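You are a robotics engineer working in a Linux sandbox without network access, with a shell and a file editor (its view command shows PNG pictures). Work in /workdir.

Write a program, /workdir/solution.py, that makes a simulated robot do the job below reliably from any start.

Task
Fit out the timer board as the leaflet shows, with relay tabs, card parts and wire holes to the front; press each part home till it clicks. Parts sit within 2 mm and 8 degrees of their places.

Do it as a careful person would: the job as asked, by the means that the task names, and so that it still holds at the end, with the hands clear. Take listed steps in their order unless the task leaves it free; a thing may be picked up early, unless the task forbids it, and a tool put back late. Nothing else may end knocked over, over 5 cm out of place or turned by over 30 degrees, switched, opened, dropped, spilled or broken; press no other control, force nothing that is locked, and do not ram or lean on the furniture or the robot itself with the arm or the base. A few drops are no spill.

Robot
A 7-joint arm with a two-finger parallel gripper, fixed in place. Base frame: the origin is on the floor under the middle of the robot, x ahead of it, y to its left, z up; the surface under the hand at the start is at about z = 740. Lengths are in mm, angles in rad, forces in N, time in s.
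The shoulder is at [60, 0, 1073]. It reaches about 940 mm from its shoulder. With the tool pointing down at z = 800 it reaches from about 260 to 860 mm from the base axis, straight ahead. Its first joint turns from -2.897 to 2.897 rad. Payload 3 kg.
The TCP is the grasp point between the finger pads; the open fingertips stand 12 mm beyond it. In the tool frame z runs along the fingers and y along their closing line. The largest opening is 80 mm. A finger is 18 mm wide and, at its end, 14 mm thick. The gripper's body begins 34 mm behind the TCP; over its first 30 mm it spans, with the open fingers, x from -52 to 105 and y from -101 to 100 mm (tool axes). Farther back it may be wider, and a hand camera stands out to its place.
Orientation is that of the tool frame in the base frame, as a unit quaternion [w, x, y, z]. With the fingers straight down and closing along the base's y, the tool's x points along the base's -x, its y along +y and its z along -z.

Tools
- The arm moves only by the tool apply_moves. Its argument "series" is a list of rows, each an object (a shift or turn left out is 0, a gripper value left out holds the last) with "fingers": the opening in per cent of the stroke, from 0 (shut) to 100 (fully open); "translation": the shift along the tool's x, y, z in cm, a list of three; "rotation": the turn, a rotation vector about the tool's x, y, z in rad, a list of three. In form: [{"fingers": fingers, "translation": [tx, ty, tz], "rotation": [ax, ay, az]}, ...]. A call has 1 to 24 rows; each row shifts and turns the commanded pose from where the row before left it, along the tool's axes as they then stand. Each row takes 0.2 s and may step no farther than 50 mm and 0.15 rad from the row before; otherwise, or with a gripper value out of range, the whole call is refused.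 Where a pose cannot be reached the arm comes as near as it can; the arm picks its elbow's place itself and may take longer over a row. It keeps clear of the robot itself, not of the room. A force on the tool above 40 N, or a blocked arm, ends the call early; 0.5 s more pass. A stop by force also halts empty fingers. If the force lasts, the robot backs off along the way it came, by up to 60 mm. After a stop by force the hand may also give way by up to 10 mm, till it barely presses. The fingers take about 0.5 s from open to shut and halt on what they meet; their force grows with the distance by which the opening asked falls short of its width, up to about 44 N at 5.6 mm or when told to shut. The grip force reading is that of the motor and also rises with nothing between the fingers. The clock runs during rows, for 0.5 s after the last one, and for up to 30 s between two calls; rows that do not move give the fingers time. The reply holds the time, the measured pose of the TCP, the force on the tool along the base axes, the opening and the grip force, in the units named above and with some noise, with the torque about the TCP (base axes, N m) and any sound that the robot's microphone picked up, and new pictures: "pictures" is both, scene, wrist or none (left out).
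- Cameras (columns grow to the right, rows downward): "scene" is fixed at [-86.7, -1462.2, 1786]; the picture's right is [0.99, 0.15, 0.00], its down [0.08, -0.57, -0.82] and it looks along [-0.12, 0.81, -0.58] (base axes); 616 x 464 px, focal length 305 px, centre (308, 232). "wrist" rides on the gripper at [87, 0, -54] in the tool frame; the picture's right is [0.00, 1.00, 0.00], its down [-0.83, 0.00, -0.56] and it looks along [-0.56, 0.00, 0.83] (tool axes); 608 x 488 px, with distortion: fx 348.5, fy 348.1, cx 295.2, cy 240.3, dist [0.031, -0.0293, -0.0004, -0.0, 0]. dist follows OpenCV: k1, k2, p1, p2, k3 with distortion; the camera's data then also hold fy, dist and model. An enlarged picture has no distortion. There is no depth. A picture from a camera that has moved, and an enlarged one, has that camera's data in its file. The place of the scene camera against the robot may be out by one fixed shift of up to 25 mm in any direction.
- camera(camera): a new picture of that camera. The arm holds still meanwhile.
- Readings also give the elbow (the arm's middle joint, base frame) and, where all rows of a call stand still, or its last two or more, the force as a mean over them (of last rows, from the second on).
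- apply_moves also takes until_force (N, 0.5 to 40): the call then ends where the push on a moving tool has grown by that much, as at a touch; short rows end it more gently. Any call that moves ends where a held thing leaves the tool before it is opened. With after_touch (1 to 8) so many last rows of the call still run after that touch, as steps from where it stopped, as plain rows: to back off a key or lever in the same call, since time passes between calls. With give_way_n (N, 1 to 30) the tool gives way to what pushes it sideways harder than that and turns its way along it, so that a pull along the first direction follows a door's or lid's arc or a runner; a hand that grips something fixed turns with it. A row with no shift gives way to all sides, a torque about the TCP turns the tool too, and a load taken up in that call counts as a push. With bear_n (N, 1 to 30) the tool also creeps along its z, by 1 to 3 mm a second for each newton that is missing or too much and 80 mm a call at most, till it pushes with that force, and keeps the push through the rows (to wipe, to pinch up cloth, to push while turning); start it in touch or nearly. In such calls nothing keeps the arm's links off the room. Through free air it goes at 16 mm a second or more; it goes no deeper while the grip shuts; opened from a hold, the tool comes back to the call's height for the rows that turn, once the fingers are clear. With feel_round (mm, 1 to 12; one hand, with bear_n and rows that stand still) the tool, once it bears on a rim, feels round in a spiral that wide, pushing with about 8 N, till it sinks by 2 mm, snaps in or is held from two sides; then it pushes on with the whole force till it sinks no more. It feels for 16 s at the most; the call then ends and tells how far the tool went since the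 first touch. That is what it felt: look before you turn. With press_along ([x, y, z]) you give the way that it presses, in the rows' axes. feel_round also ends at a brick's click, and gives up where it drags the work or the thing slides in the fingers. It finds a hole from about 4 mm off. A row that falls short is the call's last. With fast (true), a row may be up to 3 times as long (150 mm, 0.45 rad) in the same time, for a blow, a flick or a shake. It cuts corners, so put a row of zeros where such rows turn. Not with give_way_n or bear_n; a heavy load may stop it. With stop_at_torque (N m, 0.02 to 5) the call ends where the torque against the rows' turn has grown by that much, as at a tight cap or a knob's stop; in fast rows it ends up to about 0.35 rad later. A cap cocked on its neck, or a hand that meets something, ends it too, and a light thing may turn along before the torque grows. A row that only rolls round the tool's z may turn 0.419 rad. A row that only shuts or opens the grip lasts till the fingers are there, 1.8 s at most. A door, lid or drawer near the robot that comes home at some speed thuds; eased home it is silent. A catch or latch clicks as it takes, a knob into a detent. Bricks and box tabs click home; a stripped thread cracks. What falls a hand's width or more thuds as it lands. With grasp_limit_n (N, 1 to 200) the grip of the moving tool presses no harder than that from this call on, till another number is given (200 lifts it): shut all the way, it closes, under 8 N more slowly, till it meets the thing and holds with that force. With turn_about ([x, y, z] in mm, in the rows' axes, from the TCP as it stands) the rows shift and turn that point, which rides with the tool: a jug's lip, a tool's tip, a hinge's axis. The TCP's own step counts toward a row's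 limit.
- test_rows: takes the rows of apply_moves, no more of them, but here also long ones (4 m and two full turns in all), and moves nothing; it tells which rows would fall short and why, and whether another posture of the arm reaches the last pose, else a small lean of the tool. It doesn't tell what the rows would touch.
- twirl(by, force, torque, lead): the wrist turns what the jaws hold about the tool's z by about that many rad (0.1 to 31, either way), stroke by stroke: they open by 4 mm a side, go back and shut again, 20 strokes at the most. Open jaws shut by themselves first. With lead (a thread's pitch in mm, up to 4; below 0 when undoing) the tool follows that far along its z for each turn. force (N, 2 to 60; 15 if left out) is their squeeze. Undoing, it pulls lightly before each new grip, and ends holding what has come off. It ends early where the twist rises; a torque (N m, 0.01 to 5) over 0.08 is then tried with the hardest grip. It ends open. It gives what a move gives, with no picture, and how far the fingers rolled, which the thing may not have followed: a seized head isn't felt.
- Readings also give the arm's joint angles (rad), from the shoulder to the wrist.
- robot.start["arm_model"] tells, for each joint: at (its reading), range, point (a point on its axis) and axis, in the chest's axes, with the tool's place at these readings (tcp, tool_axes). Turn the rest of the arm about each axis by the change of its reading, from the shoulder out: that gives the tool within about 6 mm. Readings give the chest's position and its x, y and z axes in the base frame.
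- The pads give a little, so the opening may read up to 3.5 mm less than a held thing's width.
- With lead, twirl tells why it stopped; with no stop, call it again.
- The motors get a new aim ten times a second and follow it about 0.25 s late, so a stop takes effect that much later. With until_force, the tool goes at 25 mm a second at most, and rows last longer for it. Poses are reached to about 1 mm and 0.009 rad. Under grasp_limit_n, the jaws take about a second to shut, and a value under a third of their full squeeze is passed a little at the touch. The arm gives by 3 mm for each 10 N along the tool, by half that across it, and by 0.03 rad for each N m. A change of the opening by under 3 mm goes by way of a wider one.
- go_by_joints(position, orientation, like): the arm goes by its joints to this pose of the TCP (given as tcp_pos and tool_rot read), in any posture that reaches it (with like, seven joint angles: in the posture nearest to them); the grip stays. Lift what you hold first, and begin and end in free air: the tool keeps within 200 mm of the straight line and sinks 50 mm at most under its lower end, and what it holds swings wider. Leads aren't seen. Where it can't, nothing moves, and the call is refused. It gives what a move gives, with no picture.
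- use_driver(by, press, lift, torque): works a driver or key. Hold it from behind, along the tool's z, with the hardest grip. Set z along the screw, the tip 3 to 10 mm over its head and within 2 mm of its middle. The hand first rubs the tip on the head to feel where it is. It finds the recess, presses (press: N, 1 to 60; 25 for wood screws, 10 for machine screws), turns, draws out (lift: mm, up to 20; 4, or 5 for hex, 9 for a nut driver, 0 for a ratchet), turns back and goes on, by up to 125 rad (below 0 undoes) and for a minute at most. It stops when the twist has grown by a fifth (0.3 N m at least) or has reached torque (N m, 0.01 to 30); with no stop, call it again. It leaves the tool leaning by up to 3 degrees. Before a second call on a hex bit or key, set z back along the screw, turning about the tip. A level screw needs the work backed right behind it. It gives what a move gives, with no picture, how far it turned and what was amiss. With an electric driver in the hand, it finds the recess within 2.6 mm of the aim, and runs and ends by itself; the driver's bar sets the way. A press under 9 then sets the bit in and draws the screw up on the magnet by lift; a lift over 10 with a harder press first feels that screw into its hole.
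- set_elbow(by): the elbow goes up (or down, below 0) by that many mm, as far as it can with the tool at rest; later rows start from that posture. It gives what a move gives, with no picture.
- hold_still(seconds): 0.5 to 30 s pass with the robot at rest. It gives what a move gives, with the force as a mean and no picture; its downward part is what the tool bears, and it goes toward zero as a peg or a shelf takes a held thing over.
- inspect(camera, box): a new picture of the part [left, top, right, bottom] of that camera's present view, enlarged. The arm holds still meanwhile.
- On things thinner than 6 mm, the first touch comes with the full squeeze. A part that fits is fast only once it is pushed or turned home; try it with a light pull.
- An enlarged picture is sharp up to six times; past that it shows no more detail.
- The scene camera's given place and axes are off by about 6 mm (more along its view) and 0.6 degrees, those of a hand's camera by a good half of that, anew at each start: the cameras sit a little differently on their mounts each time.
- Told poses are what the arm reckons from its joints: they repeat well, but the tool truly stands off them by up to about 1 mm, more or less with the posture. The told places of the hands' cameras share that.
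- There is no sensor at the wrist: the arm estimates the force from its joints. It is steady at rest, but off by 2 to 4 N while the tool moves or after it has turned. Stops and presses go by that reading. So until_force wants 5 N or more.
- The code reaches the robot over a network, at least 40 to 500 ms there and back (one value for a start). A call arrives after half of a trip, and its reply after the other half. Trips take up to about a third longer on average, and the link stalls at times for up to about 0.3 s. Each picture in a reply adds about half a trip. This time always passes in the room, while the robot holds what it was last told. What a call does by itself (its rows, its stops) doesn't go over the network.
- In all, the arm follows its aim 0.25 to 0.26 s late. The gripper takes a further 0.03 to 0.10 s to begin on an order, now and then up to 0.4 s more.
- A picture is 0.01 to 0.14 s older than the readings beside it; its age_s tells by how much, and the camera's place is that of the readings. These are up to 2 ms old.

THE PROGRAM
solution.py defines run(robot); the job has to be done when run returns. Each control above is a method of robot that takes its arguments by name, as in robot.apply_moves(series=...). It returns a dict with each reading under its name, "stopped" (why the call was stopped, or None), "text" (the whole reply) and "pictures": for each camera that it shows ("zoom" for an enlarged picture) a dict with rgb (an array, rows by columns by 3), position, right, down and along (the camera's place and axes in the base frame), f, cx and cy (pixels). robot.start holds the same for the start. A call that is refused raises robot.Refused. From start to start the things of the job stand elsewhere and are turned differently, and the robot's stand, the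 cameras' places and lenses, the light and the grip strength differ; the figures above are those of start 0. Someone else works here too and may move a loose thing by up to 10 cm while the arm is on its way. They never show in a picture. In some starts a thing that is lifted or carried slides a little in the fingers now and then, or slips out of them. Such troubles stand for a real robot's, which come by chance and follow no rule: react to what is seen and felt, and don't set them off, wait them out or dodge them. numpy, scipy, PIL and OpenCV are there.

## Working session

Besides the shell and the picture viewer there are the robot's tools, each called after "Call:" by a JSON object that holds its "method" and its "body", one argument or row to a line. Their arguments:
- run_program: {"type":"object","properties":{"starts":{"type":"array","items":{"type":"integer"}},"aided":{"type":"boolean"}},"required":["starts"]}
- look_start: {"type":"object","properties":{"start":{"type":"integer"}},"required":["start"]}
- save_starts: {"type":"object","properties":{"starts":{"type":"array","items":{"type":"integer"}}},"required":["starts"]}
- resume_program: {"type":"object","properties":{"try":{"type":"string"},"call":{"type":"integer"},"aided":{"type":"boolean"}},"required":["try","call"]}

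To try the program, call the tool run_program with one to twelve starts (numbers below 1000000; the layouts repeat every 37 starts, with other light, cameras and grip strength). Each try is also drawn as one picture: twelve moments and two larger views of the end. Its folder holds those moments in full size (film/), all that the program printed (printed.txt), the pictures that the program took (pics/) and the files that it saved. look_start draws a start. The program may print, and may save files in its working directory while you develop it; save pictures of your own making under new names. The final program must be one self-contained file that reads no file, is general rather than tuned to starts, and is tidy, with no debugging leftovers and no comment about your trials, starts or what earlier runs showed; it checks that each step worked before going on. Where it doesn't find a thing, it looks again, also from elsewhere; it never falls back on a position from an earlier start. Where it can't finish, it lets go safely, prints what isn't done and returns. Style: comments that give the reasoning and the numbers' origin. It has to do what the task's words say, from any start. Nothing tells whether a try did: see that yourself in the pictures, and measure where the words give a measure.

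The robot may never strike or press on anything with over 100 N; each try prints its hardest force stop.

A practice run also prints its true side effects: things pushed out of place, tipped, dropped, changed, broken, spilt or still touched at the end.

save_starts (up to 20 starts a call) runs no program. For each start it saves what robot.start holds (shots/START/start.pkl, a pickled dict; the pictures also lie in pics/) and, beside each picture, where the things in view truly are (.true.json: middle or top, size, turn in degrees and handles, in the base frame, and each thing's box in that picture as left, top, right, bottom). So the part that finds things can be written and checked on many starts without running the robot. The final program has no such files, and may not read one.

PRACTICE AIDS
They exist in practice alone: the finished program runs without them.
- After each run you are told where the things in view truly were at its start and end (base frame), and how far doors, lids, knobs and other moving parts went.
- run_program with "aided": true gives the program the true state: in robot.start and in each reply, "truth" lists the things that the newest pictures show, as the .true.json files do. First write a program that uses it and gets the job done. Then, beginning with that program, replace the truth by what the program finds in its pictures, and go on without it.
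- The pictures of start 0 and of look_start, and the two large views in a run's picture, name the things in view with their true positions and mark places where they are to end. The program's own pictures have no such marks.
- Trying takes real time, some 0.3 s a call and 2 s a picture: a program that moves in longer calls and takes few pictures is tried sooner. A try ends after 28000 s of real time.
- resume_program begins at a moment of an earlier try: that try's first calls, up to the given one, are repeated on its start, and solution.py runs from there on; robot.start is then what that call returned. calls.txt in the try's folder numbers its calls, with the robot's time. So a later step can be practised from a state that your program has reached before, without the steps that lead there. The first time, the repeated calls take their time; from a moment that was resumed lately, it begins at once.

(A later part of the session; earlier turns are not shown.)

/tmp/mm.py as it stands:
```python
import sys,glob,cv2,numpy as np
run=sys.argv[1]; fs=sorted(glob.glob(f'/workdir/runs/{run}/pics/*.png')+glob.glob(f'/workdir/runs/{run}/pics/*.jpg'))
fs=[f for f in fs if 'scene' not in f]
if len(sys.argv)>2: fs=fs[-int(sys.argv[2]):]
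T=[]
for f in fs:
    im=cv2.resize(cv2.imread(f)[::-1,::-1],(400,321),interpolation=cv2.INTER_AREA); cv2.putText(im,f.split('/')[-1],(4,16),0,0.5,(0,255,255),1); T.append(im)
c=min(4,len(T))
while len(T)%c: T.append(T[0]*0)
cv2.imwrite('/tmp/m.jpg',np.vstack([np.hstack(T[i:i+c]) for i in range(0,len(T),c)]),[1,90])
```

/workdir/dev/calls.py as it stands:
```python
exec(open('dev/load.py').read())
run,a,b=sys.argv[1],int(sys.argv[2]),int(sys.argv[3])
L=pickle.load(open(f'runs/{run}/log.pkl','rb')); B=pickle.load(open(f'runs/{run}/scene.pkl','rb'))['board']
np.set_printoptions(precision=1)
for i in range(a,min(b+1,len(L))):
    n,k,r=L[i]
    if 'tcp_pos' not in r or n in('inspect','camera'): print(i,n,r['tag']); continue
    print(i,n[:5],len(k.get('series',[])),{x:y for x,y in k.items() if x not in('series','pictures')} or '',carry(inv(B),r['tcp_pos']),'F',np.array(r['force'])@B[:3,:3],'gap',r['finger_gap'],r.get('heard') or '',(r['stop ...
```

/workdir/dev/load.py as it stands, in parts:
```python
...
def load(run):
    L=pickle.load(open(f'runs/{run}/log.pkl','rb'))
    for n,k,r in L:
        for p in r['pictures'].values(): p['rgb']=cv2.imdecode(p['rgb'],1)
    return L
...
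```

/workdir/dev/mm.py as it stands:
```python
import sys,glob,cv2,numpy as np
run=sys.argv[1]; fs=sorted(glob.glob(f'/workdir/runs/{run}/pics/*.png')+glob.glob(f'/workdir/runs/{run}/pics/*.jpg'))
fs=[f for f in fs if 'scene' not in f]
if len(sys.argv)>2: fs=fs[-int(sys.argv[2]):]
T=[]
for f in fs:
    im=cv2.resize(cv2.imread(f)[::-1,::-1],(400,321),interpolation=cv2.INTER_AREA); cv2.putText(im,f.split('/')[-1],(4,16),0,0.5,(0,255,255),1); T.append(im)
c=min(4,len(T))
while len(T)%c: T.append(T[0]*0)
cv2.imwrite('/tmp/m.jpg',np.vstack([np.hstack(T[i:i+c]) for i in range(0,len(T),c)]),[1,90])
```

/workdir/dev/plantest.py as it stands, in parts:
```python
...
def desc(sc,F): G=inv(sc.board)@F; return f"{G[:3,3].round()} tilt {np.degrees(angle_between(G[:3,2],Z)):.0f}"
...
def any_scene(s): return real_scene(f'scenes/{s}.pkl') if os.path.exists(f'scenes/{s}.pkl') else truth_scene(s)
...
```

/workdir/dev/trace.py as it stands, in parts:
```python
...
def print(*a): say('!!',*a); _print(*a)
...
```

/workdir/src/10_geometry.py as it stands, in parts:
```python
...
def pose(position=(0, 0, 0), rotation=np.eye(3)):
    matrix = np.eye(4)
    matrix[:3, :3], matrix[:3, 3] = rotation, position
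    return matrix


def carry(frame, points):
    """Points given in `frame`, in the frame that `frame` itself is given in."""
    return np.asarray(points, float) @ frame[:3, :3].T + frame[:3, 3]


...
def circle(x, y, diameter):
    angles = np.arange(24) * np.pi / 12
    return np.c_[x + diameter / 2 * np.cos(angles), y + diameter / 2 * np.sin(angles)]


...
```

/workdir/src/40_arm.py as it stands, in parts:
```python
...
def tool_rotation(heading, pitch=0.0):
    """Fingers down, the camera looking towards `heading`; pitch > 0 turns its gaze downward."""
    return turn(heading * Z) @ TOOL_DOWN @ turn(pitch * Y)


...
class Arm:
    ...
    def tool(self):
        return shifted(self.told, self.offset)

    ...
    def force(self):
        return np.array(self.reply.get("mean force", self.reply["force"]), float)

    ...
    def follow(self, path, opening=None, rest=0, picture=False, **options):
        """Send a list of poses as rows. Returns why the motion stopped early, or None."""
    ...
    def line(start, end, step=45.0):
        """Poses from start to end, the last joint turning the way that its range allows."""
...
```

View /tmp/m.jpg

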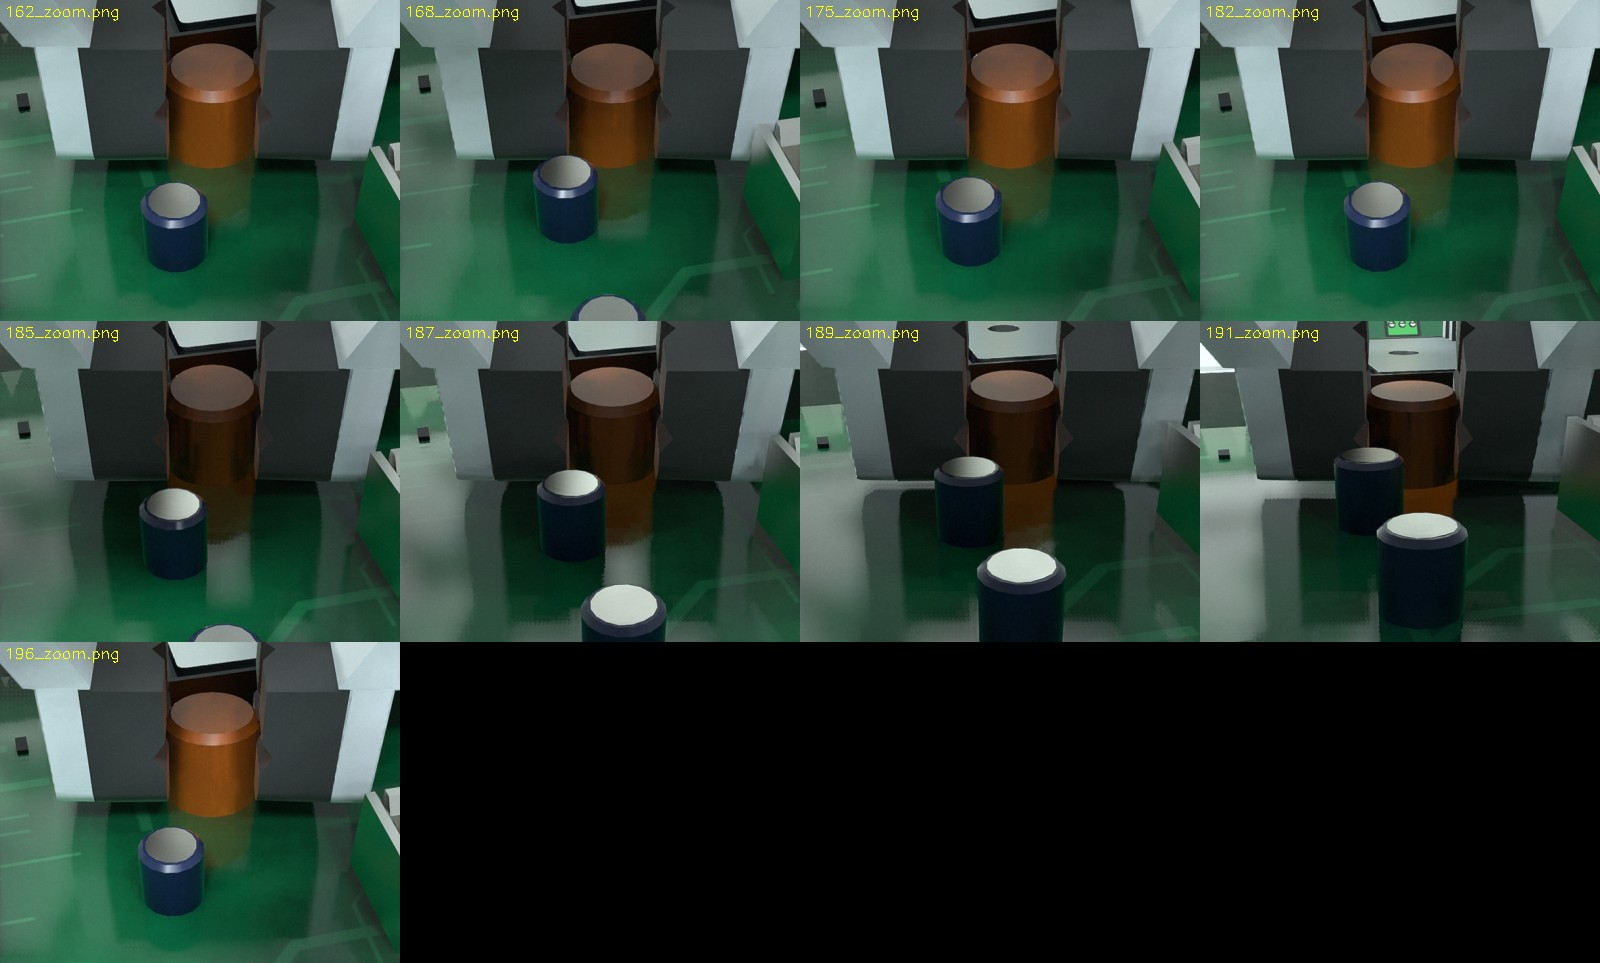

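```bash
cd /workdir && cat dev/plantest.py; ls shots | head -50 | tr '\n' ' '; ls shots/1 shots/1/pics; head -c 1500 shots/1/pics/*wrist*.true.json
```

```text
exec(open('dev/load.py').read())
class R: pass
def truth_scene(s):
    r=R(); r.start=pickle.load(open(f'shots/{s}/start.pkl','rb')); a=Arm(r)
    t=json.load(open(f'shots/{s}/pics/000_scene.true.json'))['things']+json.load(open(f'shots/{s}/pics/000_wrist.true.json'))['things']
    T=list({(x['name'],tuple(x['centre'])):x for x in t}.values())
    c=[x for x in T if 'red disp' in x['name']][0]; board=pose((*c['centre'][:2],740),turn(Z*np.radians(c['yaw'])))@pose((235,6,0))
    sc=Scene.__new__(Scene); sc.arm=a; sc.parts=[]; sc.held=None; sc.mishaps=[]; sc.board=board; sc.leaflet=board@pose((0,125,0))
    for x in T:
        if x['name']=='leaflet': sc.leaflet=pose((*x['centre'][:2],740),turn(Z*np.radians(x['yaw'])))@pose((0,-94,0))
        k=[k for k in KINDS if k.name.split()[0] in x['name'] and k.name.split()[-1] in x['name'] or (k is DISH and 'ball' in x['name'])]
        if not k: continue
        k=k[0]; Rm=turn(Z*np.radians(x['yaw'])); tilt=x.get('tilt',0)
        if k is FUSE: F=board@pose(min(FUSE_NESTS,key=lambda n:norm(carry(board,n)-x['centre'])))
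        elif 'card' in k.name: F=board@pose(CARD_NESTS[k is PURPLE_CARD],turn(.06*X))
        else:
            if k is not DISH and tilt>3: Rm=Rm@turn(np.radians(tilt)*(Y if k is BLOCKS[1] and s==7 or tilt<30 else X))
            F=pose(x['centre'],Rm)@pose(-k.middle); F[2,3]+=x['foot_top_z'][0]-carry(F,k.corners)[:,2].min() if k is not DISH else 740-F[2,3]
        sc.parts.append(Part(k,levelled(k,F)))
    return sc
def desc(sc,F): G=inv(sc.board)@F; return f"{G[:3,3].round()} tilt {np.degrees(angle_between(G[:3,2],Z)):.0f}"
def lean(F): return round(np.degrees(angle_between(F[:3,2],-Z)))
def simulate(sc,s,verbose=False):
    job=Job.__new__(Job); job.scene=sc; job.arm=sc.arm; sc.survey=lambda a:[]; sc.take_stock=lambda s:None
    steps=list(STEPS); t0=time.time()
    while steps:
        kind=steps[0][0]
        for n in range(8):
            t=time.time(); job.surveys=4
            if not sc.loose(kind): print(s,kind.name,'absent') if hasattr(sc,'real') else 0; break
            was=[desc(sc,p.frame) for p in sc.loose(kind)]
            m=job.next_move(steps)
            if m is None: print(s,kind.name,was,'FAIL',round(time.time()-t),flush=True); sc.parts.remove(sc.loose(kind)[0]); break
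            part=m.part
            if verbose or m.grip.cost>.7 or not m.final or time.time()-t>8: print(s,f'[{kind.name}]' if kind is not part.kind else '',part.kind.name,desc(sc,part.frame),'->','home' if m.final else desc(sc,m.end),f'own {m.grip.cost:.1f} leans',lean(m.start@m.grip.tool),lean(m.end@m.grip.tool),m.grip.tool[:3,3].round(1),f'{time.time()-t:.0f}s',flush=True)
            part.frame=m.end
            if m.final: part.seated=True; break
            if part.kind is PIN and part.frame[2,2]>.9: part.frame=shifted(part.frame,-4*Z)
            part.frame=levelled(part.kind,part.frame); part.stays_free=False
        else: print(s,kind.name,'LOOP')
        steps.pop(0)
    print(s,'total',round(time.time()-t0))
def real_scene(f):
    d=pickle.load(open(f,'rb')); r=R(); r.start=pickle.load(open('shots/0/start.pkl','rb'))
    sc=Scene.__new__(Scene); sc.arm=Arm(r); sc.held=None; sc.mishaps=[]; sc.board=d['board']; sc.leaflet=d['leaflet']; sc.real=1
    sc.parts=[Part([k for k in KINDS if k.name==n][0],F) for n,F in d['parts']]
    return sc
def any_scene(s): return real_scene(f'scenes/{s}.pkl') if os.path.exists(f'scenes/{s}.pkl') else truth_scene(s)
if __name__=='__main__':
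    for s in map(int,sys.argv[1:]): simulate(any_scene(s),s)
0 1 10 11 12 13 14 15 16 17 18 19 2 20 21 22 23 24 25 26 27 28 29 3 30 31 32 33 34 35 36 4 5 6 7 8 9 shots/1:
pics
start.pkl

shots/1/pics:
000_scene.json
000_scene.png
000_scene.true.json
000_wrist.json
000_wrist.png
000_wrist.true.json
{"time_s": 0.0, "things": [{"name": "finned heat sink", "centre": [530.0, 273.0, 753.0], "size": [76.0, 36.0, 26.0], "yaw": -130.0, "tilt": 0, "foot_top_z": [740.0, 766.0], "box": [142, 389, 168, 411]}, {"name": "orange push pin", "centre": [570.0, 451.0, 760.0], "size": [13.0, 13.0, 23.0], "yaw": 73.0, "tilt": 0, "foot_top_z": [748.0, 771.0], "box": [247, 415, 255, 426]}, {"name": "orange push pin", "centre": [393.0, 414.0, 751.0], "size": [13.0, 13.0, 23.0], "yaw": 47.0, "tilt": 0, "foot_top_z": [740.0, 763.0], "box": [212, 334, 223, 350]}, {"name": "red display card", "centre": [364.0, 626.0, 770.0], "size": [56.0, 7.0, 50.0], "yaw": -45.0, "tilt": 4, "foot_top_z": [745.0, 795.0], "box": [358, 319, 398, 365]}, {"name": "purple logic card", "centre": [400.0, 662.0, 770.0], "size": [56.0, 5.0, 50.0], "yaw": -45.0, "tilt": 3, "foot_top_z": [745.0, 795.0], "box": [381, 337, 422, 382]}, {"name": "cartridge fuse", "centre": [735.0, 336.0, 756.0], "size": [38.0, 10.0, 10.0], "yaw": -45.0, "tilt": 11, "foot_top_z": [750.0, 762.0], "box": [189, 457, 205, 468]}, {"name": "cartridge fuse", "centre": [708.0, 309.0, 756.0], "size": [38.0, 10.0, 10.0], "yaw": -45.0, "tilt": 11, "foot_top_z": [750.0, 762.0], "box": [172, 450, 189, 461]}, {"name": "blue relay", "centre": [298.0, 491.0, 761.0], "size": [22.0, 28.0, 41.0], "yaw": 68.0, "tilt": 0, "foot_top_z": [740.0, 781.0], "box": [257, 275, 283, 315]}, {"name": "yellow relay", "centre": [378.0, 464.0, 761.0], "size": [22.0, 28.0, 41.0], 
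```

```bash
cd /workdir && cat > dev/stuck.py <<'EOF'
src=open('dev/plantest.py').read().split("if __name__")[0]; exec(src)
K=5
im=np.full((220*K,300*K,3),255,np.uint8)
def px(p): return np.int32(np.c_[(p[:,0]+150)*K,(110-p[:,1])*K])
for s in BOARD:
    if s.opaque: cv2.polylines(im,[cv2.convexHull(px(s.corners))],True,(0,0,0),1)
for s in range(37):
    sc=any_scene(s)
    for p in sc.parts:
        q=carry(inv(sc.board),p.middle)
        if abs(q[0])<135 and abs(q[1])<85:
            print(s,'real' if hasattr(sc,'real') else '',p.kind.name,desc(sc,p.frame))
            if p.kind is PIN:
                c=tuple(px(q[None])[0]); cv2.circle(im,c,int(6.5*K),(0,120,255),2); cv2.putText(im,str(s),(c[0]-10,c[1]+5),0,0.6,(255,0,0),2)
cv2.imwrite('/tmp/m.jpg',im)
EOF
./py dev/stuck.py
```

```text
0 real push pin [-95.  82.   1.] tilt 1
1 real push pin [33. 14. 10.] tilt 6
4 real push pin [77. 10.  8.] tilt 0
5 real push pin [-51. -32.   9.] tilt 2
5 real push pin [-124.   17.    6.] tilt 0
6 real push pin [-105.   42.    9.] tilt 1
8 real push pin [-54. -33.   9.] tilt 1
15 real push pin [-8. -6.  9.] tilt 5
17 real push pin [-45.  47.   8.] tilt 0
19  long terminal block [126.  21.   6.] tilt 0
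21 real push pin [ 60. -33.   9.] tilt 4
22  long terminal block [133.  -8.   6.] tilt 0
25  push pin [-21. -25.   8.] tilt 0
33  push pin [ 37. -13.   8.] tilt 0
```

View /tmp/m.jpg

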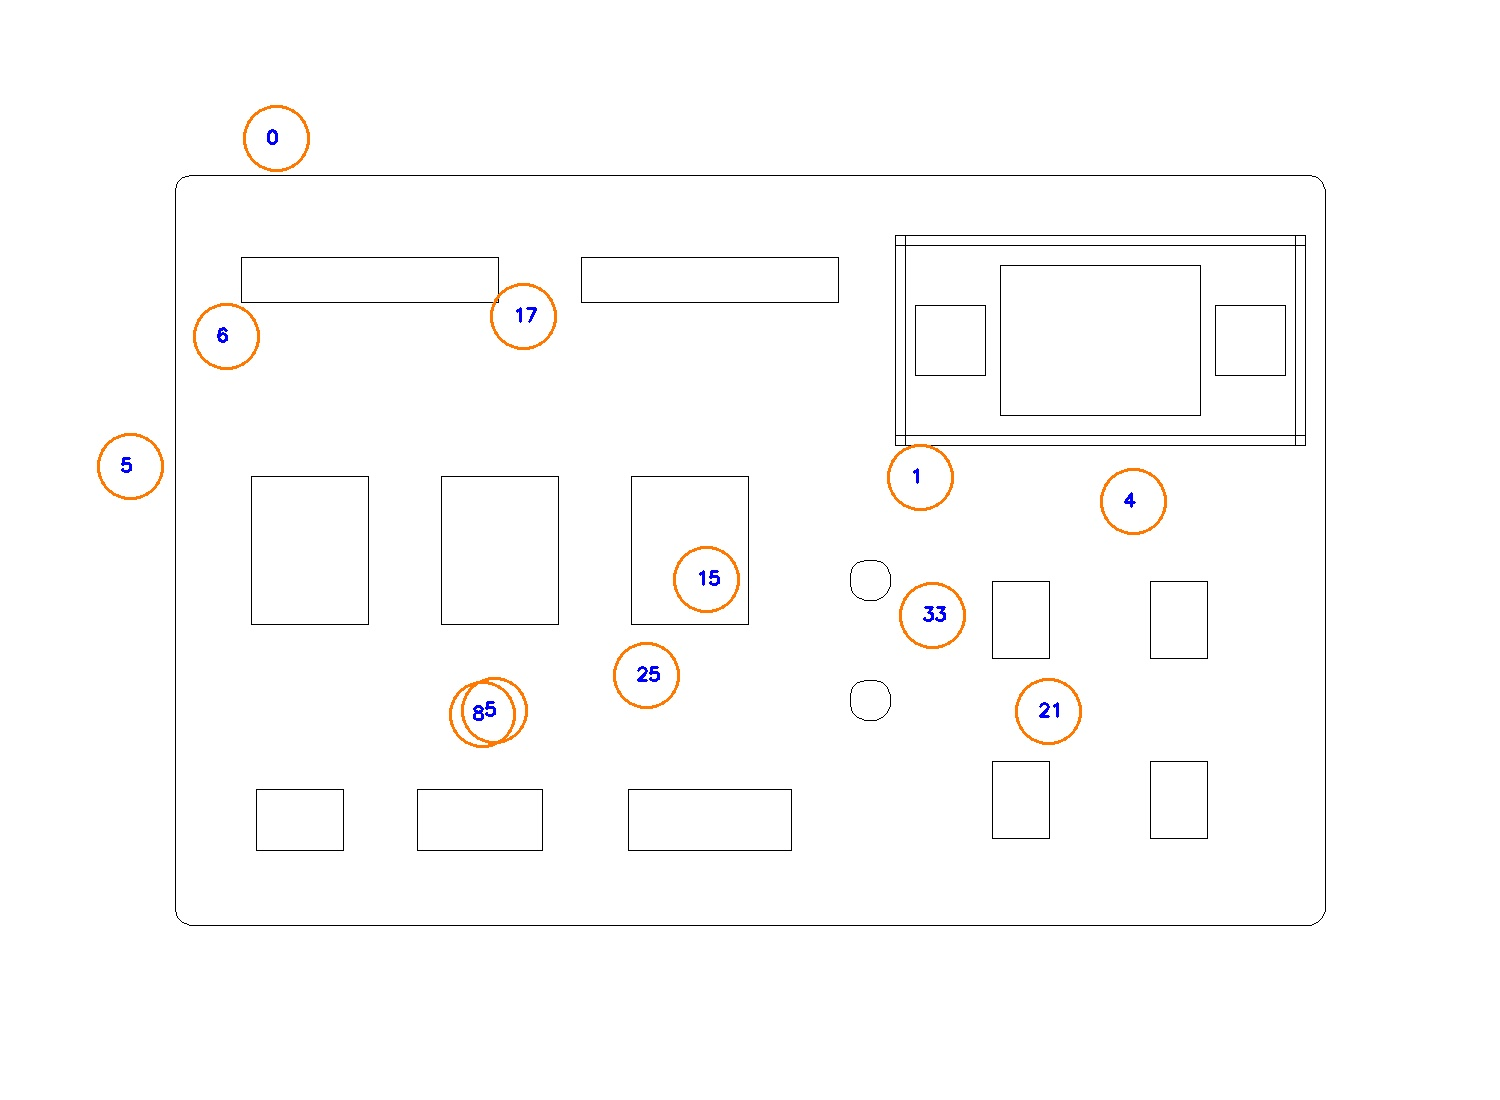

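```bash
cd /workdir && for s in 4 5 6 8; do echo == $s; grep -n "MOVE push pin\|picked\|examine orange" runs/012_start$s/trace.txt | head -12 | cut -c1-150; grep bearings runs/012_start$s/trace.txt; done
```

```text
== 4
2:[17] examine orange [0.95] push pin [-311.2  154.4   -0.3] yaw 105 tilt 1
7:[39] examine orange [0.94] push pin [76.8  9.6  8.1] yaw 174 tilt 0
21:[89]   picked share 1.00 [-0.4  0.1 -0.1] gap 35.5 q [ 0.3  1.2 -0.1  1.   0.2  0.4 -0.1]
32:[140]   picked share 0.64 [ 0.1 -0.1  0.2] gap 35.5 q [ 1.1  0.4  0.2  2.4 -0.2  0.3 -0.9]
35:[149] MOVE push pin own 0.6 final w 13 [-2.5  0.  26.5] pick h 84 lean 0 put h 0 lean 0 cpu 2
36:[164] examine orange [0.91] push pin [77.1 10.   8.7] yaw -57 tilt 2
38:[164] MOVE push pin own 0.4 final w 13 [ 0.   0.  26.5] pick h 93 lean 2 put h 0 lean 0 cpu 0
39:[176] examine orange [0.87] push pin [76.7  8.8  9.2] yaw 174 tilt 1
41:[179] MOVE push pin own 0.4 final w 13 [ 0.   0.  26.5] pick h -96 lean 1 put h 0 lean 0 cpu 0
42:[187] examine orange [0.86] push pin [79.4  5.9  9.7] yaw -52 tilt 12
44:[187] MOVE push pin own 0.6 final w 13 [-1.8  0.  27.3] pick h 84 lean 8 put h 0 lean 10 cpu 8
45:[202] examine orange [0.91] push pin [77.1  8.3  8.5] yaw 173 tilt 2
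[67] bearings [534.8 323.2 739.6] leaflet [-26.5 136.7   0. ] yaw -1 tilt 0 parts 14 missing [] cpu 24
== 5
2:[17] examine orange [0.97] push pin [-51.4 -31.8   9. ] yaw 178 tilt 2
3:[21] examine orange [0.88] push pin [-123.9   16.7    6.1] yaw 74 tilt 0
20:[92]   picked share 0.88 [ 0.5  0.1 -0.1] gap 35.6 q [ 0.8  0.6 -0.3  2.1  0.3  0.5  0.5]
23:[103] MOVE push pin own 0.4 final w 13 [ 0.   0.  26.5] pick h -92 lean 2 put h 0 lean 0 cpu 3
24:[123] examine orange [0.96] push pin [-51.3 -33.4   8.6] yaw 172 tilt 1
26:[123] MOVE push pin own 0.4 final w 13 [ 0.   0.  26.5] pick h 82 lean 1 put h 0 lean 0 cpu 3
27:[142] examine orange [0.99] push pin [-50.8 -32.9   9. ] yaw -54 tilt 2
29:[145] MOVE push pin own 0.4 final w 13 [ 0.   0.  26.5] pick h 81 lean 2 put h 0 lean 0 cpu 4
30:[159] examine orange [1.0] push pin [-51.1 -33.2   8.8] yaw -56 tilt 2
32:[159] MOVE push pin own 0.4 final w 13 [ 0.   0.  26.5] pick h -101 lean 2 put h 0 lean 0 cpu 4
33:[176] examine orange [0.95] push pin [-50.8 -34.8   9.9] yaw 167 tilt 1
35:[180] MOVE push pin own 0.4 final w 13 [ 0.   0.  26.5] pick h -88 lean 1 put h 0 lean 0 cpu 3
[76] bearings [570.9 428.3 739.9] leaflet [-32.8 120.6   0. ] yaw 6 tilt 0 parts 14 missing [] cpu 27
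== 6
2:[17] examine orange [0.9] push pin [-191.5 -146.4    0.1] yaw -3 tilt 1
3:[21] examine orange [0.82] push pin [-105.    42.5    9.3] yaw -57 tilt 1
19:[117]   picked share 0.76 [-0.8 -0.2 -0.1] gap 29.7 q [ 0.7  1.2  0.2  0.9 -0.2  0.9 -0.3]
24:[145]   picked share 0.61 [ 0.2 -0.7  0.1] gap 35.7 q [ 0.7  0.6 -0.2  2.   0.3  0.5 -1.9]
27:[155] MOVE push pin own 0.4 final w 13 [ 0.   0.  26.5] pick h -132 lean 1 put h 0 lean 0 cpu 0
28:[168] examine orange [0.9] push pin [-104.6   41.4    9.1] yaw -53 tilt 0
30:[168] MOVE push pin own 0.4 final w 13 [ 0.   0.  26.5] pick h 52 lean 0 put h 0 lean 0 cpu 0
31:[185] examine orange [1.0] push pin [-105.4   41.4    9. ] yaw 173 tilt 0
34:[198] MOVE push pin own 0.4 final w 13 [ 0.   0.  26.5] pick h -112 lean 0 put h 0 lean 0 cpu 0
35:[214] examine orange [0.74] push pin [-104.9   39.7    9.8] yaw 166 tilt 2
37:[214] MOVE push pin own 0.4 final w 13 [ 0.   0.  26.5] pick h 76 lean 2 put h 0 lean 0 cpu 0
38:[223]   picked share 0.97 [-0.8  0.5 -0.3] gap 11.5 q [ 0.9  1.1 -0.2  1.2  0.3  0.9  0.1]
[104] bearings [641.6 430.2 740.1] leaflet [ 84.5 128.1   0. ] yaw 3 tilt 0 parts 14 missing [] cpu 43
== 8
2:[17] examine orange [0.9] push pin [  -9.  -120.8    0.5] yaw 40 tilt 0
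3:[21] examine orange [0.9] push pin [-53.8 -32.9   9.1] yaw -8 tilt 1
17:[91]   picked share 0.83 [-0.   0.4 -0.3] gap 35.6 q [-0.6  0.5  0.1  2.2 -0.1  0.4 -0.9]
20:[101] MOVE push pin own 0.4 final w 13 [ 0.   0.  26.5] pick h 97 lean 1 put h 0 lean 0 cpu 0
21:[118] examine orange [0.97] push pin [-54.8 -33.    9. ] yaw -14 tilt 2
23:[118] MOVE push pin own 0.4 final w 13 [ 0.   0.  26.5] pick h -89 lean 2 put h 0 lean 0 cpu 0
24:[132] examine orange [0.89] push pin [-54.  -34.    9.7] yaw -8 tilt 1
26:[135] MOVE push pin own 0.4 final w 13 [ 0.   0.  26.5] pick h 97 lean 1 put h 0 lean 0 cpu 0
27:[151] examine orange [0.99] push pin [-55.3 -35.3   9.3] yaw -139 tilt 2
29:[151] MOVE push pin own 0.4 final w 13 [ 0.   0.  26.5] pick h -94 lean 2 put h 0 lean 0 cpu 0
30:[169] examine orange [0.78] push pin [-55.1 -36.3   9.3] yaw -140 tilt 1
32:[172] MOVE push pin own 0.4 final w 13 [ 0.   0.  26.5] pick h 85 lean 1 put h 0 lean 0 cpu 2
[78] bearings [ 655.9 -149.8  739.4] leaflet [-59.6 125.3   0. ] yaw -2 tilt 0 parts 14 missing [] cpu 28
```

```bash
cd /workdir && ./py dev/calls.py 012_start5 112 119;  ./py dev/calls.py 012_start8 108 114; grep -A3 "^\[214\] MOVE" runs/012_start6/trace.txt; sed -n 38,60p runs/012_start6/trace.txt | cut -c1-160; ./py dev/calls.py 012_start6 214 226
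```

```text
112 apply 1  [-51.8 -32.4  35.1] F [-0.6  0.1  2.3] gap 18.8  
113 apply 1  [-51.6 -32.4  36.4] F [-0.9  0.6  0.9] gap 18.8  
114 apply 1  [-51.8 -32.4  36.1] F [-0.8  0.7  0.8] gap 18.8  
115 apply 1  [-51.7 -32.8  36.1] F [-1.1  1.2  0.9] gap 11.9  
116 apply 6 {'until_force': 25} [-52.2 -32.1  54.7] F [ 0.1 -1.3 -0.3] gap 0.0  stopped in row 6: the held thing left the tool; the commanded pose is 
117 apply 1  [-52.  -32.2  54.8] F [ 0.  -1.  -0.5] gap 19.1  
118 apply 4  [-52.1 -32.2  84.8] F [-0.6 -3.8 -1. ] gap 19.1  
119 apply 5  [-52.2 -13.2 143.5] F [ 0.1 -1.8 -0.5] gap 19.1  
108 apply 1  [-54.5 -32.3  35.6] F [ 1.3 -0.5 -0.2] gap 18.5  
109 apply 1  [-53.2 -32.6  35.6] F [ 1.  -1.2 -0.5] gap 18.5  
110 apply 1  [-53.2 -32.4  34.5] F [ 1.  -1.  -0.3] gap 18.5  
111 apply 1  [-53.2 -32.4  34.7] F [ 1.2 -1.1  0. ] gap 11.7  
112 apply 6 {'until_force': 25} [-54.5 -33.   54.4] F [-0.1  0.8  0.8] gap 0.0  stopped in row 6: the held thing left the tool; the commanded pose is 
113 apply 1  [-54.5 -33.   54.3] F [-0.1  0.9  1. ] gap 19.0  
114 apply 4  [-54.5 -32.3  84.4] F [0.5 1.  0.3] gap 19.0  
[214] MOVE push pin own 0.4 final w 13 [ 0.   0.  26.5] pick h 76 lean 2 put h 0 lean 0 cpu 0
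[223]   picked share 0.97 [-0.8  0.5 -0.3] gap 11.5 q [ 0.9  1.1 -0.2  1.2  0.3  0.9  0.1]
[224] !! push pin: the arm stopped on its way (stopped in row 3: the held thing left the tool; the commanded pose is now the measured one)
[231] examine orange [0.98] push pin [-105.4   38.2    8.8] yaw 178 tilt 1
[223]   picked share 0.97 [-0.8  0.5 -0.3] gap 11.5 q [ 0.9  1.1 -0.2  1.2  0.3  0.9  0.1]
[224] !! push pin: the arm stopped on its way (stopped in row 3: the held thing left the tool; the commanded pose is now the measured one)
[231] examine orange [0.98] push pin [-105.4   38.2    8.8] yaw 178 tilt 1
[231] MOVE push pin own 0.4 final w 13 [ 0.   0.  26.5] pick h 73 lean 1 put h -180 lean 0 cpu 0
[249] examine orange [0.99] push pin [-105.9   37.6    9.1] yaw -62 tilt 1
[249] !! push pin: it didn't come up with the hand
[249] MOVE push pin own 0.4 final w 13 [ 0.   0.  26.5] pick h -92 lean 1 put h -180 lean 0 cpu 0
[265] examine orange [0.95] push pin [-104.8   36.4    8.8] yaw 176 tilt 1
[265] !! push pin: it didn't come up with the hand
[272] examine lime [] NOTHING at [-43.6  55.3  22. ]
[281] examine lime [] NOTHING at [-109.4   54.5   22. ]
[285] examine lime [] NOTHING at [108.6 -14.6  22. ]
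[285] MOVE push pin own 0.4 final w 13 [ 0.   0.  26.5] pick h 86 lean 1 put h -180 lean 0 cpu 0
[301] examine orange [1.0] push pin [-105.8   36.6    9. ] yaw -60 tilt 1
[301] !! push pin: it didn't come up with the hand
[301] !! GAVE UP the push pin couldn't be found, taken or pressed home
[301] MOVE push pin own 0.4 final w 13 [ 0.   0.  26.5] pick h 75 lean 1 put h 180 lean 0 cpu 0
[316] examine orange [1.0] push pin [-106.5   36.1    8.6] yaw 176 tilt 1
[316] !! push pin: it didn't come up with the hand
[316] MOVE push pin own 0.4 final w 13 [ 0.   0.  26.5] pick h -109 lean 1 put h 180 lean 0 cpu 0
[333] examine orange [0.95] push pin [-105.3   33.9    8.9] yaw -58 tilt 1
[333] !! push pin: it didn't come up with the hand
[345] examine lime [0.0] NOTHING at [-44.3  26.4  22. ]
214 inspect examine push pin
215 apply 19  [-103.9   39.9   65.9] F [ 0.9 -0.5  3.3] gap 18.8  
216 inspect pick push pin
217 apply 1  [-105.1   38.    56.2] F [ 0.8 -0.3  3.5] gap 18.8  
218 apply 1  [-105.1   37.9   55.7] F [ 0.7 -1.3  3.9] gap 18.8  
219 apply 1  [-104.6   38.9   55.6] F [0.6 0.2 2.9] gap 18.8  
220 apply 1  [-104.4   38.8   56.9] F [1.6 0.3 2.7] gap 18.8  
221 apply 8 {'until_force': 8} [-105.2   38.8   36.4] F [-0.3 -1.1  0. ] gap 18.8  
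222 apply 1  [-105.1   38.8   36.4] F [ 0.4 -0.8  0.1] gap 11.5  
223 apply 6 {'until_force': 25} [-105.    36.2   40.7] F [  0.6   3.9 -23. ] gap 11.5  
224 apply 16  [-106.3   42.3   91.9] F [-0.3  0.1  1.5] gap 0.0  stopped in row 3: the held thing left the tool; the commanded pose is 
225 apply 1  [-106.2   42.6   91.3] F [0.2 0.4 1.7] gap 40.0  
226 apply 16  [-224.3  -33.3  331.1] F [-1.8 -0.5 -3.1] gap 40.0  
```

```bash
cd /workdir && ./py - <<'EOF'
import pickle,numpy as np
d=pickle.load(open('runs/012_start8/scene.pkl','rb'))
for n,F in d['parts']: print(n,(np.linalg.inv(d['board'])@F)[:3,3].round())
open('/tmp/B.txt','w').write(repr(d['board'].tolist()))
EOF
cat > dev/exp3.py <<EOF
np.set_printoptions(suppress=True,precision=1)
def run(robot):
    B=np.array($(cat /tmp/B.txt)); arm=Arm(robot); arm.opening=0
    def rep(tag): print(tag,carry(inv(B),arm.tool[:3,3]),arm.force@B[:3,:3],arm.gap,arm.sounds,arm.reply['stopped'] or '')
    def pic(): robot.inspect(camera='wrist',box=[170,250,420,450])
    z=carry(inv(B),arm.tool[:3,3])[2]
    def go(x,y,dz=0):
        arm.follow(arm.line(arm.aim,B@pose((x,y,z+dz),tool_rotation(np.pi/2)),3),rest=2); rep((x,y))
    pic(); go(-55,-31)
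    for x in (-70,-85,-100,-108,-112,-116,-120,-124,-128):
        go(x,-31)
        if x<-105: pic()
    go(-128,-31,8); pic(); go(-128,-31,25); pic()
EOF
cat src/[1-4]*.py dev/exp3.py > solution.py
```

```text
red display card [-235.   -3.    6.]
push pin [  -9. -121.    0.]
push pin [-54. -33.   9.]
blue relay [-155. -134.    1.]
blue relay [-105. -102.    0.]
purple logic card [-235.   48.    5.]
yellow relay [  32. -116.    1.]
long terminal block [ 251. -100.    5.]
medium terminal block [304. 102.  -0.]
short terminal block [205. 121.   0.]
dish with a ball [ 352. -105.    0.]
fuse [232.  12.  12.]
fuse [232.  50.  11.]
heat sink [ 152. -130.    0.]
```

Call:
{"method": "resume_program", "body": {
  "try": "012_start8",
  "call": 111
}}

```text
start 8: the program ran to its end; ended at 306 s after 21 calls; force stops 0; side effects: tm pin0 is still touched; picture: runs/015_start8/film.png
truly, at the start (base frame, mm): finned heat sink middle [527.0, -301.0, 753.0], turned 22.0 degrees; orange push pin middle [624.0, -96.0, 760.0], turned -114.0 degrees; orange push pin middle [536.0, -141.0, 751.0], turned -113.0 degrees; red display card middle [650.0, 85.0, 770.0], turned -90.0 degrees; purple logic card middle [701.0, 85.0, 770.0], turned -90.0 degrees; cartridge fuse middle [707.0, -382.0, 756.0], turned -90.0 degrees; cartridge fuse middle [669.0, -382.0, 756.0], turned -90.0 degrees; blue relay middle [523.0, 5.0, 761.0], turned 105.0 degrees; yellow relay middle [540.0, -182.0, 761.0], turned -41.0 degrees; blue relay middle [555.0, -45.0, 761.0], turned -5.0 degrees; short terminal block middle [778.0, -355.0, 751.0], turned -23.0 degrees
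truly, at the end (base frame, mm): finned heat sink middle [699.0, -220.0, 781.0], turned -90.0 degrees; orange push pin middle [625.0, -21.0, 784.0], turned -116.0 degrees; red display card middle [650.0, 85.0, 770.0], turned -90.0 degrees; purple logic card middle [701.0, 85.0, 770.0], turned -90.0 degrees; blue relay middle [523.0, 5.0, 761.0], turned 105.0 degrees; yellow relay middle [540.0, -182.0, 761.0], turned -41.0 degrees; blue relay middle [555.0, -45.0, 761.0], turned -5.0 degrees; leaflet middle [877.0, -94.0, 873.0], turned -92.0 degrees
(-55, -31) [-53.9 -31.8  34.4] [ 3.6 -2.1  1. ] 11.7  
(-70, -31) [-63.8 -31.4  34.6] [16.5 -0.2 -0.4] 11.7  
(-85, -31) [-79.  -31.2  34.4] [16.2 -0.4 -0.7] 11.7  
(-100, -31) [-94.  -31.   34.5] [16.2 -0.1 -0.1] 11.7  
(-108, -31) [-102.   -31.1   34.4] [16.6 -1.  -0.3] 11.7  
(-112, -31) [-107.1  -31.4   34.4] [12.7 -0.5  0.1] 11.7  
(-116, -31) [-111.5  -31.5   34.4] [12.8  0.6  0.1] 11.7  
(-120, -31) [-115.8  -31.4   34.5] [11.4  0.5 -0.9] 11.7  
(-124, -31) [-123.8  -30.9   34.4] [ 0.6 -0.4 -0.1] 11.7  
(-128, -31) [-128.5  -31.2   34.2] [ 0.8 -0.1 -0.8] 11.7  
(-128, -31) [-128.2  -31.2   42.9] [ 1.4 -0.6 -1.1] 11.7  
(-128, -31) [-128.4  -31.2   59.4] [-0.  -0.1 -1.4] 11.7
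```

```bash
cd /workdir && ./py dev/mm.py 015_start8
```

```text
(no output)
```

View /tmp/m.jpg

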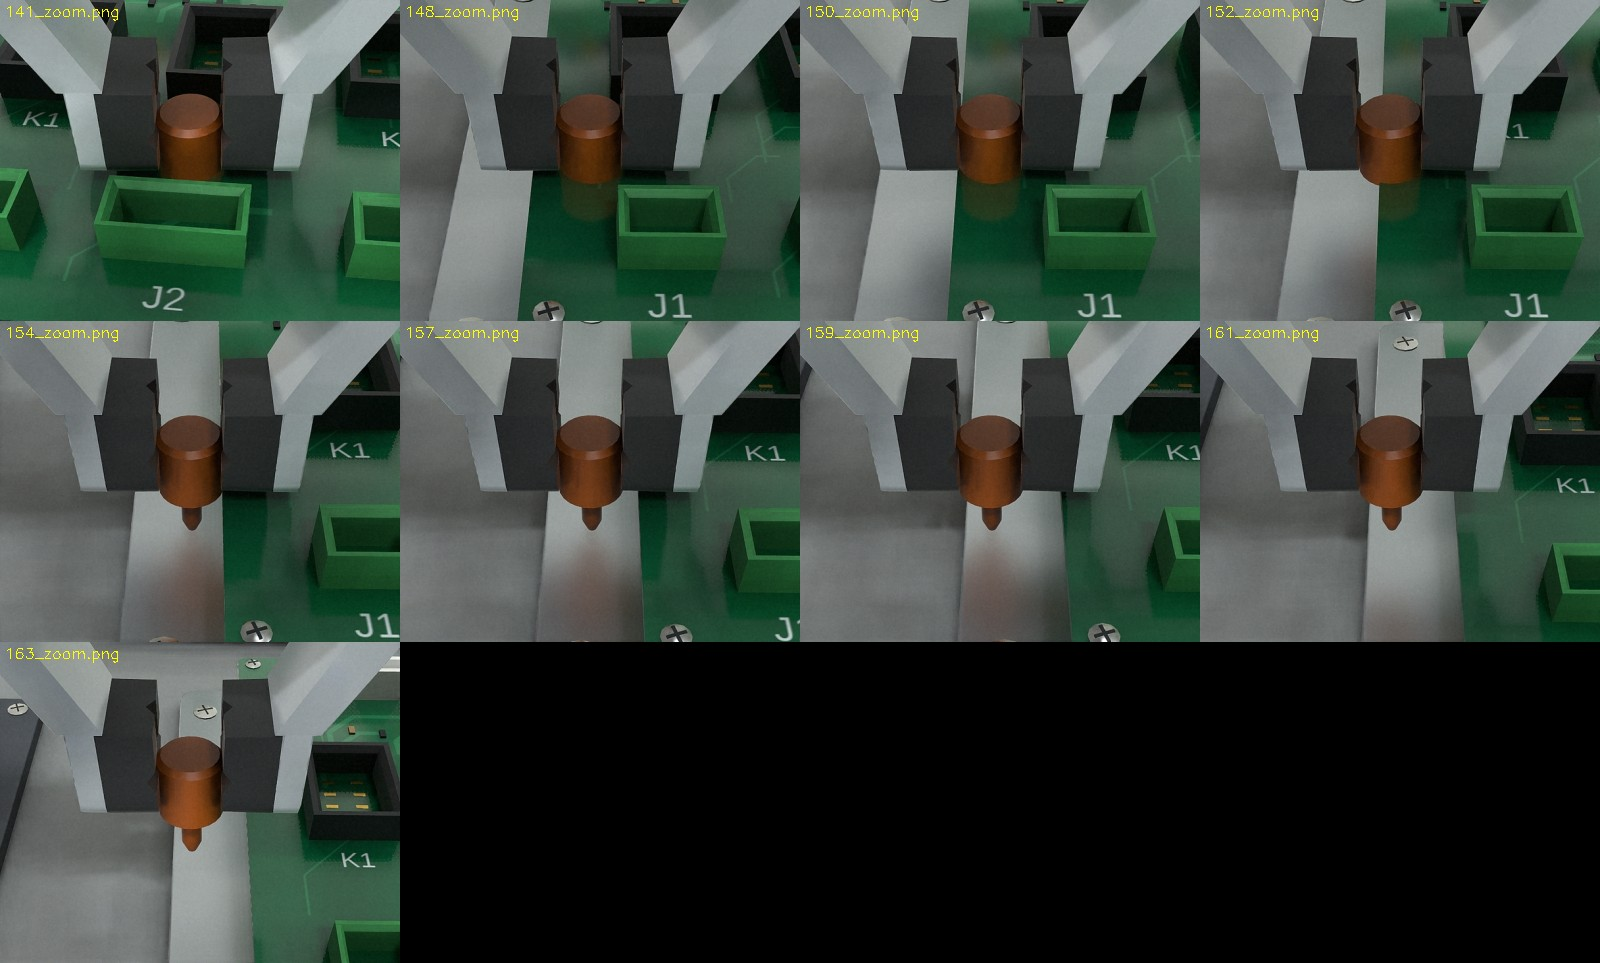

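```bash
cd /workdir && cut -c1-170 runs/012_start18/trace.txt | sed -n 1,60p; echo; cut -c1-170 runs/012_start4/trace.txt | sed -n 14,36p
```

```text
[13] examine red [0.69] red display card [-235.1   -3.1    5.3] yaw -0 tilt 4
[17] examine orange [0.94] push pin [-183.9  -30.    11.8] yaw -179 tilt 90
[21] examine orange [0.9] push pin [-244.6  -40.9    5.3] yaw 64 tilt 1
[25] examine blue [0.77] blue relay [ -37.8 -137.8    0.3] yaw -30 tilt 0
[29] examine blue [0.88] blue relay [-115.3 -164.    -0.2] yaw -22 tilt 0
[33] examine purple [0.65] purple logic card [-235.2   46.9    5.2] yaw 0 tilt 3
[37] examine yellow [0.83] yellow relay [  31.6 -164.8   -0.1] yaw -154 tilt 0
[41] examine lime [0.79] long terminal block [166.8 -59.3   0.1] yaw -44 tilt 1
[45] examine lime [0.85] medium terminal block [ 208.1 -150.3    0.6] yaw -130 tilt 1
[49] examine red [0.96] dish with a ball [349.  -76.2   0.5] yaw -149 tilt 5
[53] examine lime [0.84] short terminal block [328.5  -3.8   0.1] yaw 96 tilt 1
[57] examine fuse [0.98] fuse [231.8  12.2  11. ] yaw -180 tilt 0
[61] examine fuse [1.0] fuse [231.8  50.3  10.9] yaw -180 tilt 0
[65] examine heat sink [0.88] heat sink [ 127.3 -148.2   -0.5] yaw 79 tilt 1
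[65] bearings [606.7 323.3 740.4] leaflet [-59.1 131.6   0. ] yaw -3 tilt 0 parts 14 missing [] cpu 24
[65] MOVE heat sink own 0.0 final w 36 [ 0.  0. 20.] pick h 79 lean 1 put h 180 lean 0 cpu 2
[78]   picked share 0.69 [-0.1 -0.4  0.3] gap 35.8 q [ 0.5  0.5 -0.2  2.2  0.3  0.4 -0.6]
[80]   in hand [0.74, 0.26, 0.74, 0.75] [ 0.3  0.1 -0.2] [ 0.1 -0.  -0.1]
[89]   HOME board 0.75 [ 0.2 -0.1  0.2] pushes 1 dz 0.3 
[89] MOVE push pin own 0.4 final w 13 [ 0.   0.  26.5] pick h 94 lean 1 put h 0 lean 0 cpu 2
[100]   picked share 0.96 [-0.2  0.   0.1] gap 11.8 q [ 1.1  0.6 -0.1  2.1  0.1  0.5  0. ]
[102]   in hand [0.77, 0.77, 0.63, 0.53] [ 0.1  0.2 -0.1] [-0.1 -0.4  0. ]
[108]   HOME board 0.78 [-0.1  0.4  0.2] pushes 1 dz -0.2 snap
[115] examine orange [0.93] push pin [-184.   -29.7   11.5] yaw 1 tilt 89
[122] examine orange [0.94] push pin [-183.7  -30.    11.5] yaw 1 tilt 90
[129] examine orange [0.93] push pin [-184.   -29.8   11.6] yaw 1 tilt 89
[138] examine lime [0.0, 0.03] NOTHING at [-42.5  56.4  22. ]
[146] examine orange [0.88] push pin [-183.9  -30.    11.8] yaw 1 tilt 89
[151] examine orange [] NOTHING at [82.8 48.2 22. ]
[151] NO MOVE
[151] !! GAVE UP the push pin couldn't be found, taken or pressed home
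[151] MOVE red display card own 0.0 final w 1.6 [ 0.  0. 48.] pick h 180 lean 4 put h -180 lean 0 cpu 0
[160]   picked share 0.75 [ 0.4 -0.4 -0.1] gap 1.0 q [ 0.7  0.6  0.2  2.  -0.3  0.5 -1.3]
[162]   in hand [0.68, 0.68, 0.65, 0.74] [ 0.9  0.2 -1.4] [ 0.  -0.3 -0. ]
[171]   HOME board 0.85 [ 0.1 -0.5  0.5] pushes 1 dz 1.3 snap
[171] MOVE purple logic card own 0.0 final w 1.6 [ 0.  0. 48.] pick h -180 lean 3 put h -180 lean 0 cpu 0
[183]   picked share 0.68 [ 0.3 -0.7 -0. ] gap 1.0 q [ 0.7  0.7  0.2  1.8 -0.3  0.6 -1.3]
[185]   in hand [0.64, 0.63, 0.64, 0.57] [-0.3  0.2 -0.3] [-0.   0.4 -0.1]
[192]   HOME board 0.78 [-0.1 -0.4  0.4] pushes 1 dz 0.1 snap
[192] MOVE fuse own 0.0 final w 9.8 [ 0.   0.  11.2] pick h 0 lean 0 put h -180 lean 0 cpu 0
[203]   picked share 0.92 [ 0.1 -0.1  0.2] gap 9.3 q [ 0.5  1.  -0.4  1.3  0.4  0.9  0.8]
[206]   in hand [0.9, 0.9, 0.77, 0.83] [0.6 0.2 0.1] [ 0.  -0.2 -0. ]
[214]   HOME board 0.84 [ 0.2 -0.2  0.2] pushes 1 dz 0.7 snap
[214] MOVE fuse own 0.0 final w 9.8 [ 0.   0.  11.2] pick h -180 lean 0 put h 0 lean 0 cpu 0
[223]   picked share 0.97 [ 0.2 -0.5  0.3] gap 9.3 q [ 0.1  1.1  0.2  1.1 -0.2  1.  -2. ]
[226]   in hand [0.89, 0.89, 0.65, 0.81] [ 1.   0.2 -0.7] [-0.   0.4 -0. ]
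[235]   HOME board 0.83 [ 0.1  0.4 -0. ] pushes 1 dz 1.2 snap
[235] MOVE blue relay own 0.0 final w 28 [ 0.  0. 35.] pick h 150 lean 0 put h -180 lean 0 cpu 0
[244]   picked share 0.98 [ 0.  -0.3  0. ] gap 27.5 q [ 0.4  0.4  0.1  2.4 -0.1  0.3 -1.2]
[246]   in hand [0.8, 0.8, 0.56, 0.76] [ 0.4  0.2 -0.4] [-0.2 -0.3 -0.1]
[256]   HOME board 0.68 [ 0.4 -0.6  0.2] pushes 2 dz 0.3 snap
[256] MOVE yellow relay own 0.0 final w 28 [ 0.  0. 35.] pick h -154 lean 0 put h 0 lean 0 cpu 0
[265]   picked share 0.99 [0.2 0.1 0.5] gap 27.5 q [ 0.1  0.4  0.3  2.4 -0.3  0.4 -2.2]
[268]   in hand [0.66, 0.66, 0.48, 0.64] [ 0.4  0.2 -0.5] [ 0.  -0.1  0.1]
[277]   HOME board 0.64 [-0.1  0.   0. ] pushes 1 dz 0.3 snap
[277] MOVE blue relay own 0.0 final w 28 [ 0.  0. 35.] pick h 158 lean 0 put h -180 lean 0 cpu 0
[289]   picked share 0.95 [ 0.1 -0.1  0.2] gap 27.5 q [ 0.5  0.3  0.1  2.5 -0.2  0.3 -1.1]
[291]   in hand [0.84, 0.84, 0.67, 0.8] [ 1.2  0.3 -0.8] [-0.4 -0.8  0.1]
[298]   HOME board 0.78 [ 0.2 -0.3  0.1] pushes 1 dz 0.4 snap
[298] MOVE short terminal block own 0.1 final w 13 [ 0.   0.  23.5] pick h 96 lean 1 put h 0 lean 0 cpu 0

[67] examine heat sink [0.81] heat sink [340.3  82.7   0. ] yaw 56 tilt 0
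[67] bearings [534.8 323.2 739.6] leaflet [-26.5 136.7   0. ] yaw -1 tilt 0 parts 14 missing [] cpu 24
[67] MOVE heat sink own 0.0 final w 36 [ 0.  0. 20.] pick h 56 lean 0 put h -180 lean 0 cpu 3
[73] examine heat sink [0.0] NOTHING at [340.3  82.7  13. ]
[73] !! heat sink: it isn't where it was
[81] examine heat sink [0.89] heat sink [325.5 178.6   0.2] yaw 59 tilt 0
[81] MOVE heat sink own 0.4 final w 36 [ 4.7 -0.  22.2] pick h 59 lean 30 put h -180 lean 30 cpu 4
[89]   picked share 1.00 [-0.4  0.1 -0.1] gap 35.5 q [ 0.3  1.2 -0.1  1.   0.2  0.4 -0.1]
[92]   in hand [0.26, 0.61, 0.4, 0.31] [-0.7  0.2 -0.2] [ 0.1 -8.6 -0. ]
[95]   in hand [0.65, 0.65, 0.6, 0.28] [ 0.2  0.5 -0.2] [ 0.1 -0.   0.2]
[102] !! heat sink: no click, 6.0 mm short
[105]   in hand [0.66, 0.66, 0.29, 0.32] [-0.1  0.3  0.1] [ 0.  -0.6 -0. ]
[110] !! heat sink: no click, 6.4 mm short
[111] !! heat sink: it doesn't click home
[113]   in hand [0.57, 0.57, 0.31, 0.33] [ 0.   0.2 -0.3] [-0.1 -0.4 -0. ]
[119] !! heat sink: it met something as it was set down
[128] examine heat sink [0.78] heat sink [-359.5 -140.2   -0.2] yaw -180 tilt 0
[131] MOVE heat sink own 0.0 final w 36 [ 0.  0. 20.] pick h -180 lean 0 put h 0 lean 0 cpu 0
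[140]   picked share 0.64 [ 0.1 -0.1  0.2] gap 35.5 q [ 1.1  0.4  0.2  2.4 -0.2  0.3 -0.9]
[143]   in hand [0.8, 0.8, 0.76, 0.77] [ 0.3  0.1 -0.5] [ 0.3 -0.  -0.1]
[149]   HOME board 0.82 [-0.1  0.2  0.4] pushes 1 dz 0.3 
[149] MOVE push pin own 0.6 final w 13 [-2.5  0.  26.5] pick h 84 lean 0 put h 0 lean 0 cpu 2
[164] examine orange [0.91] push pin [77.1 10.   8.7] yaw -57 tilt 2
```

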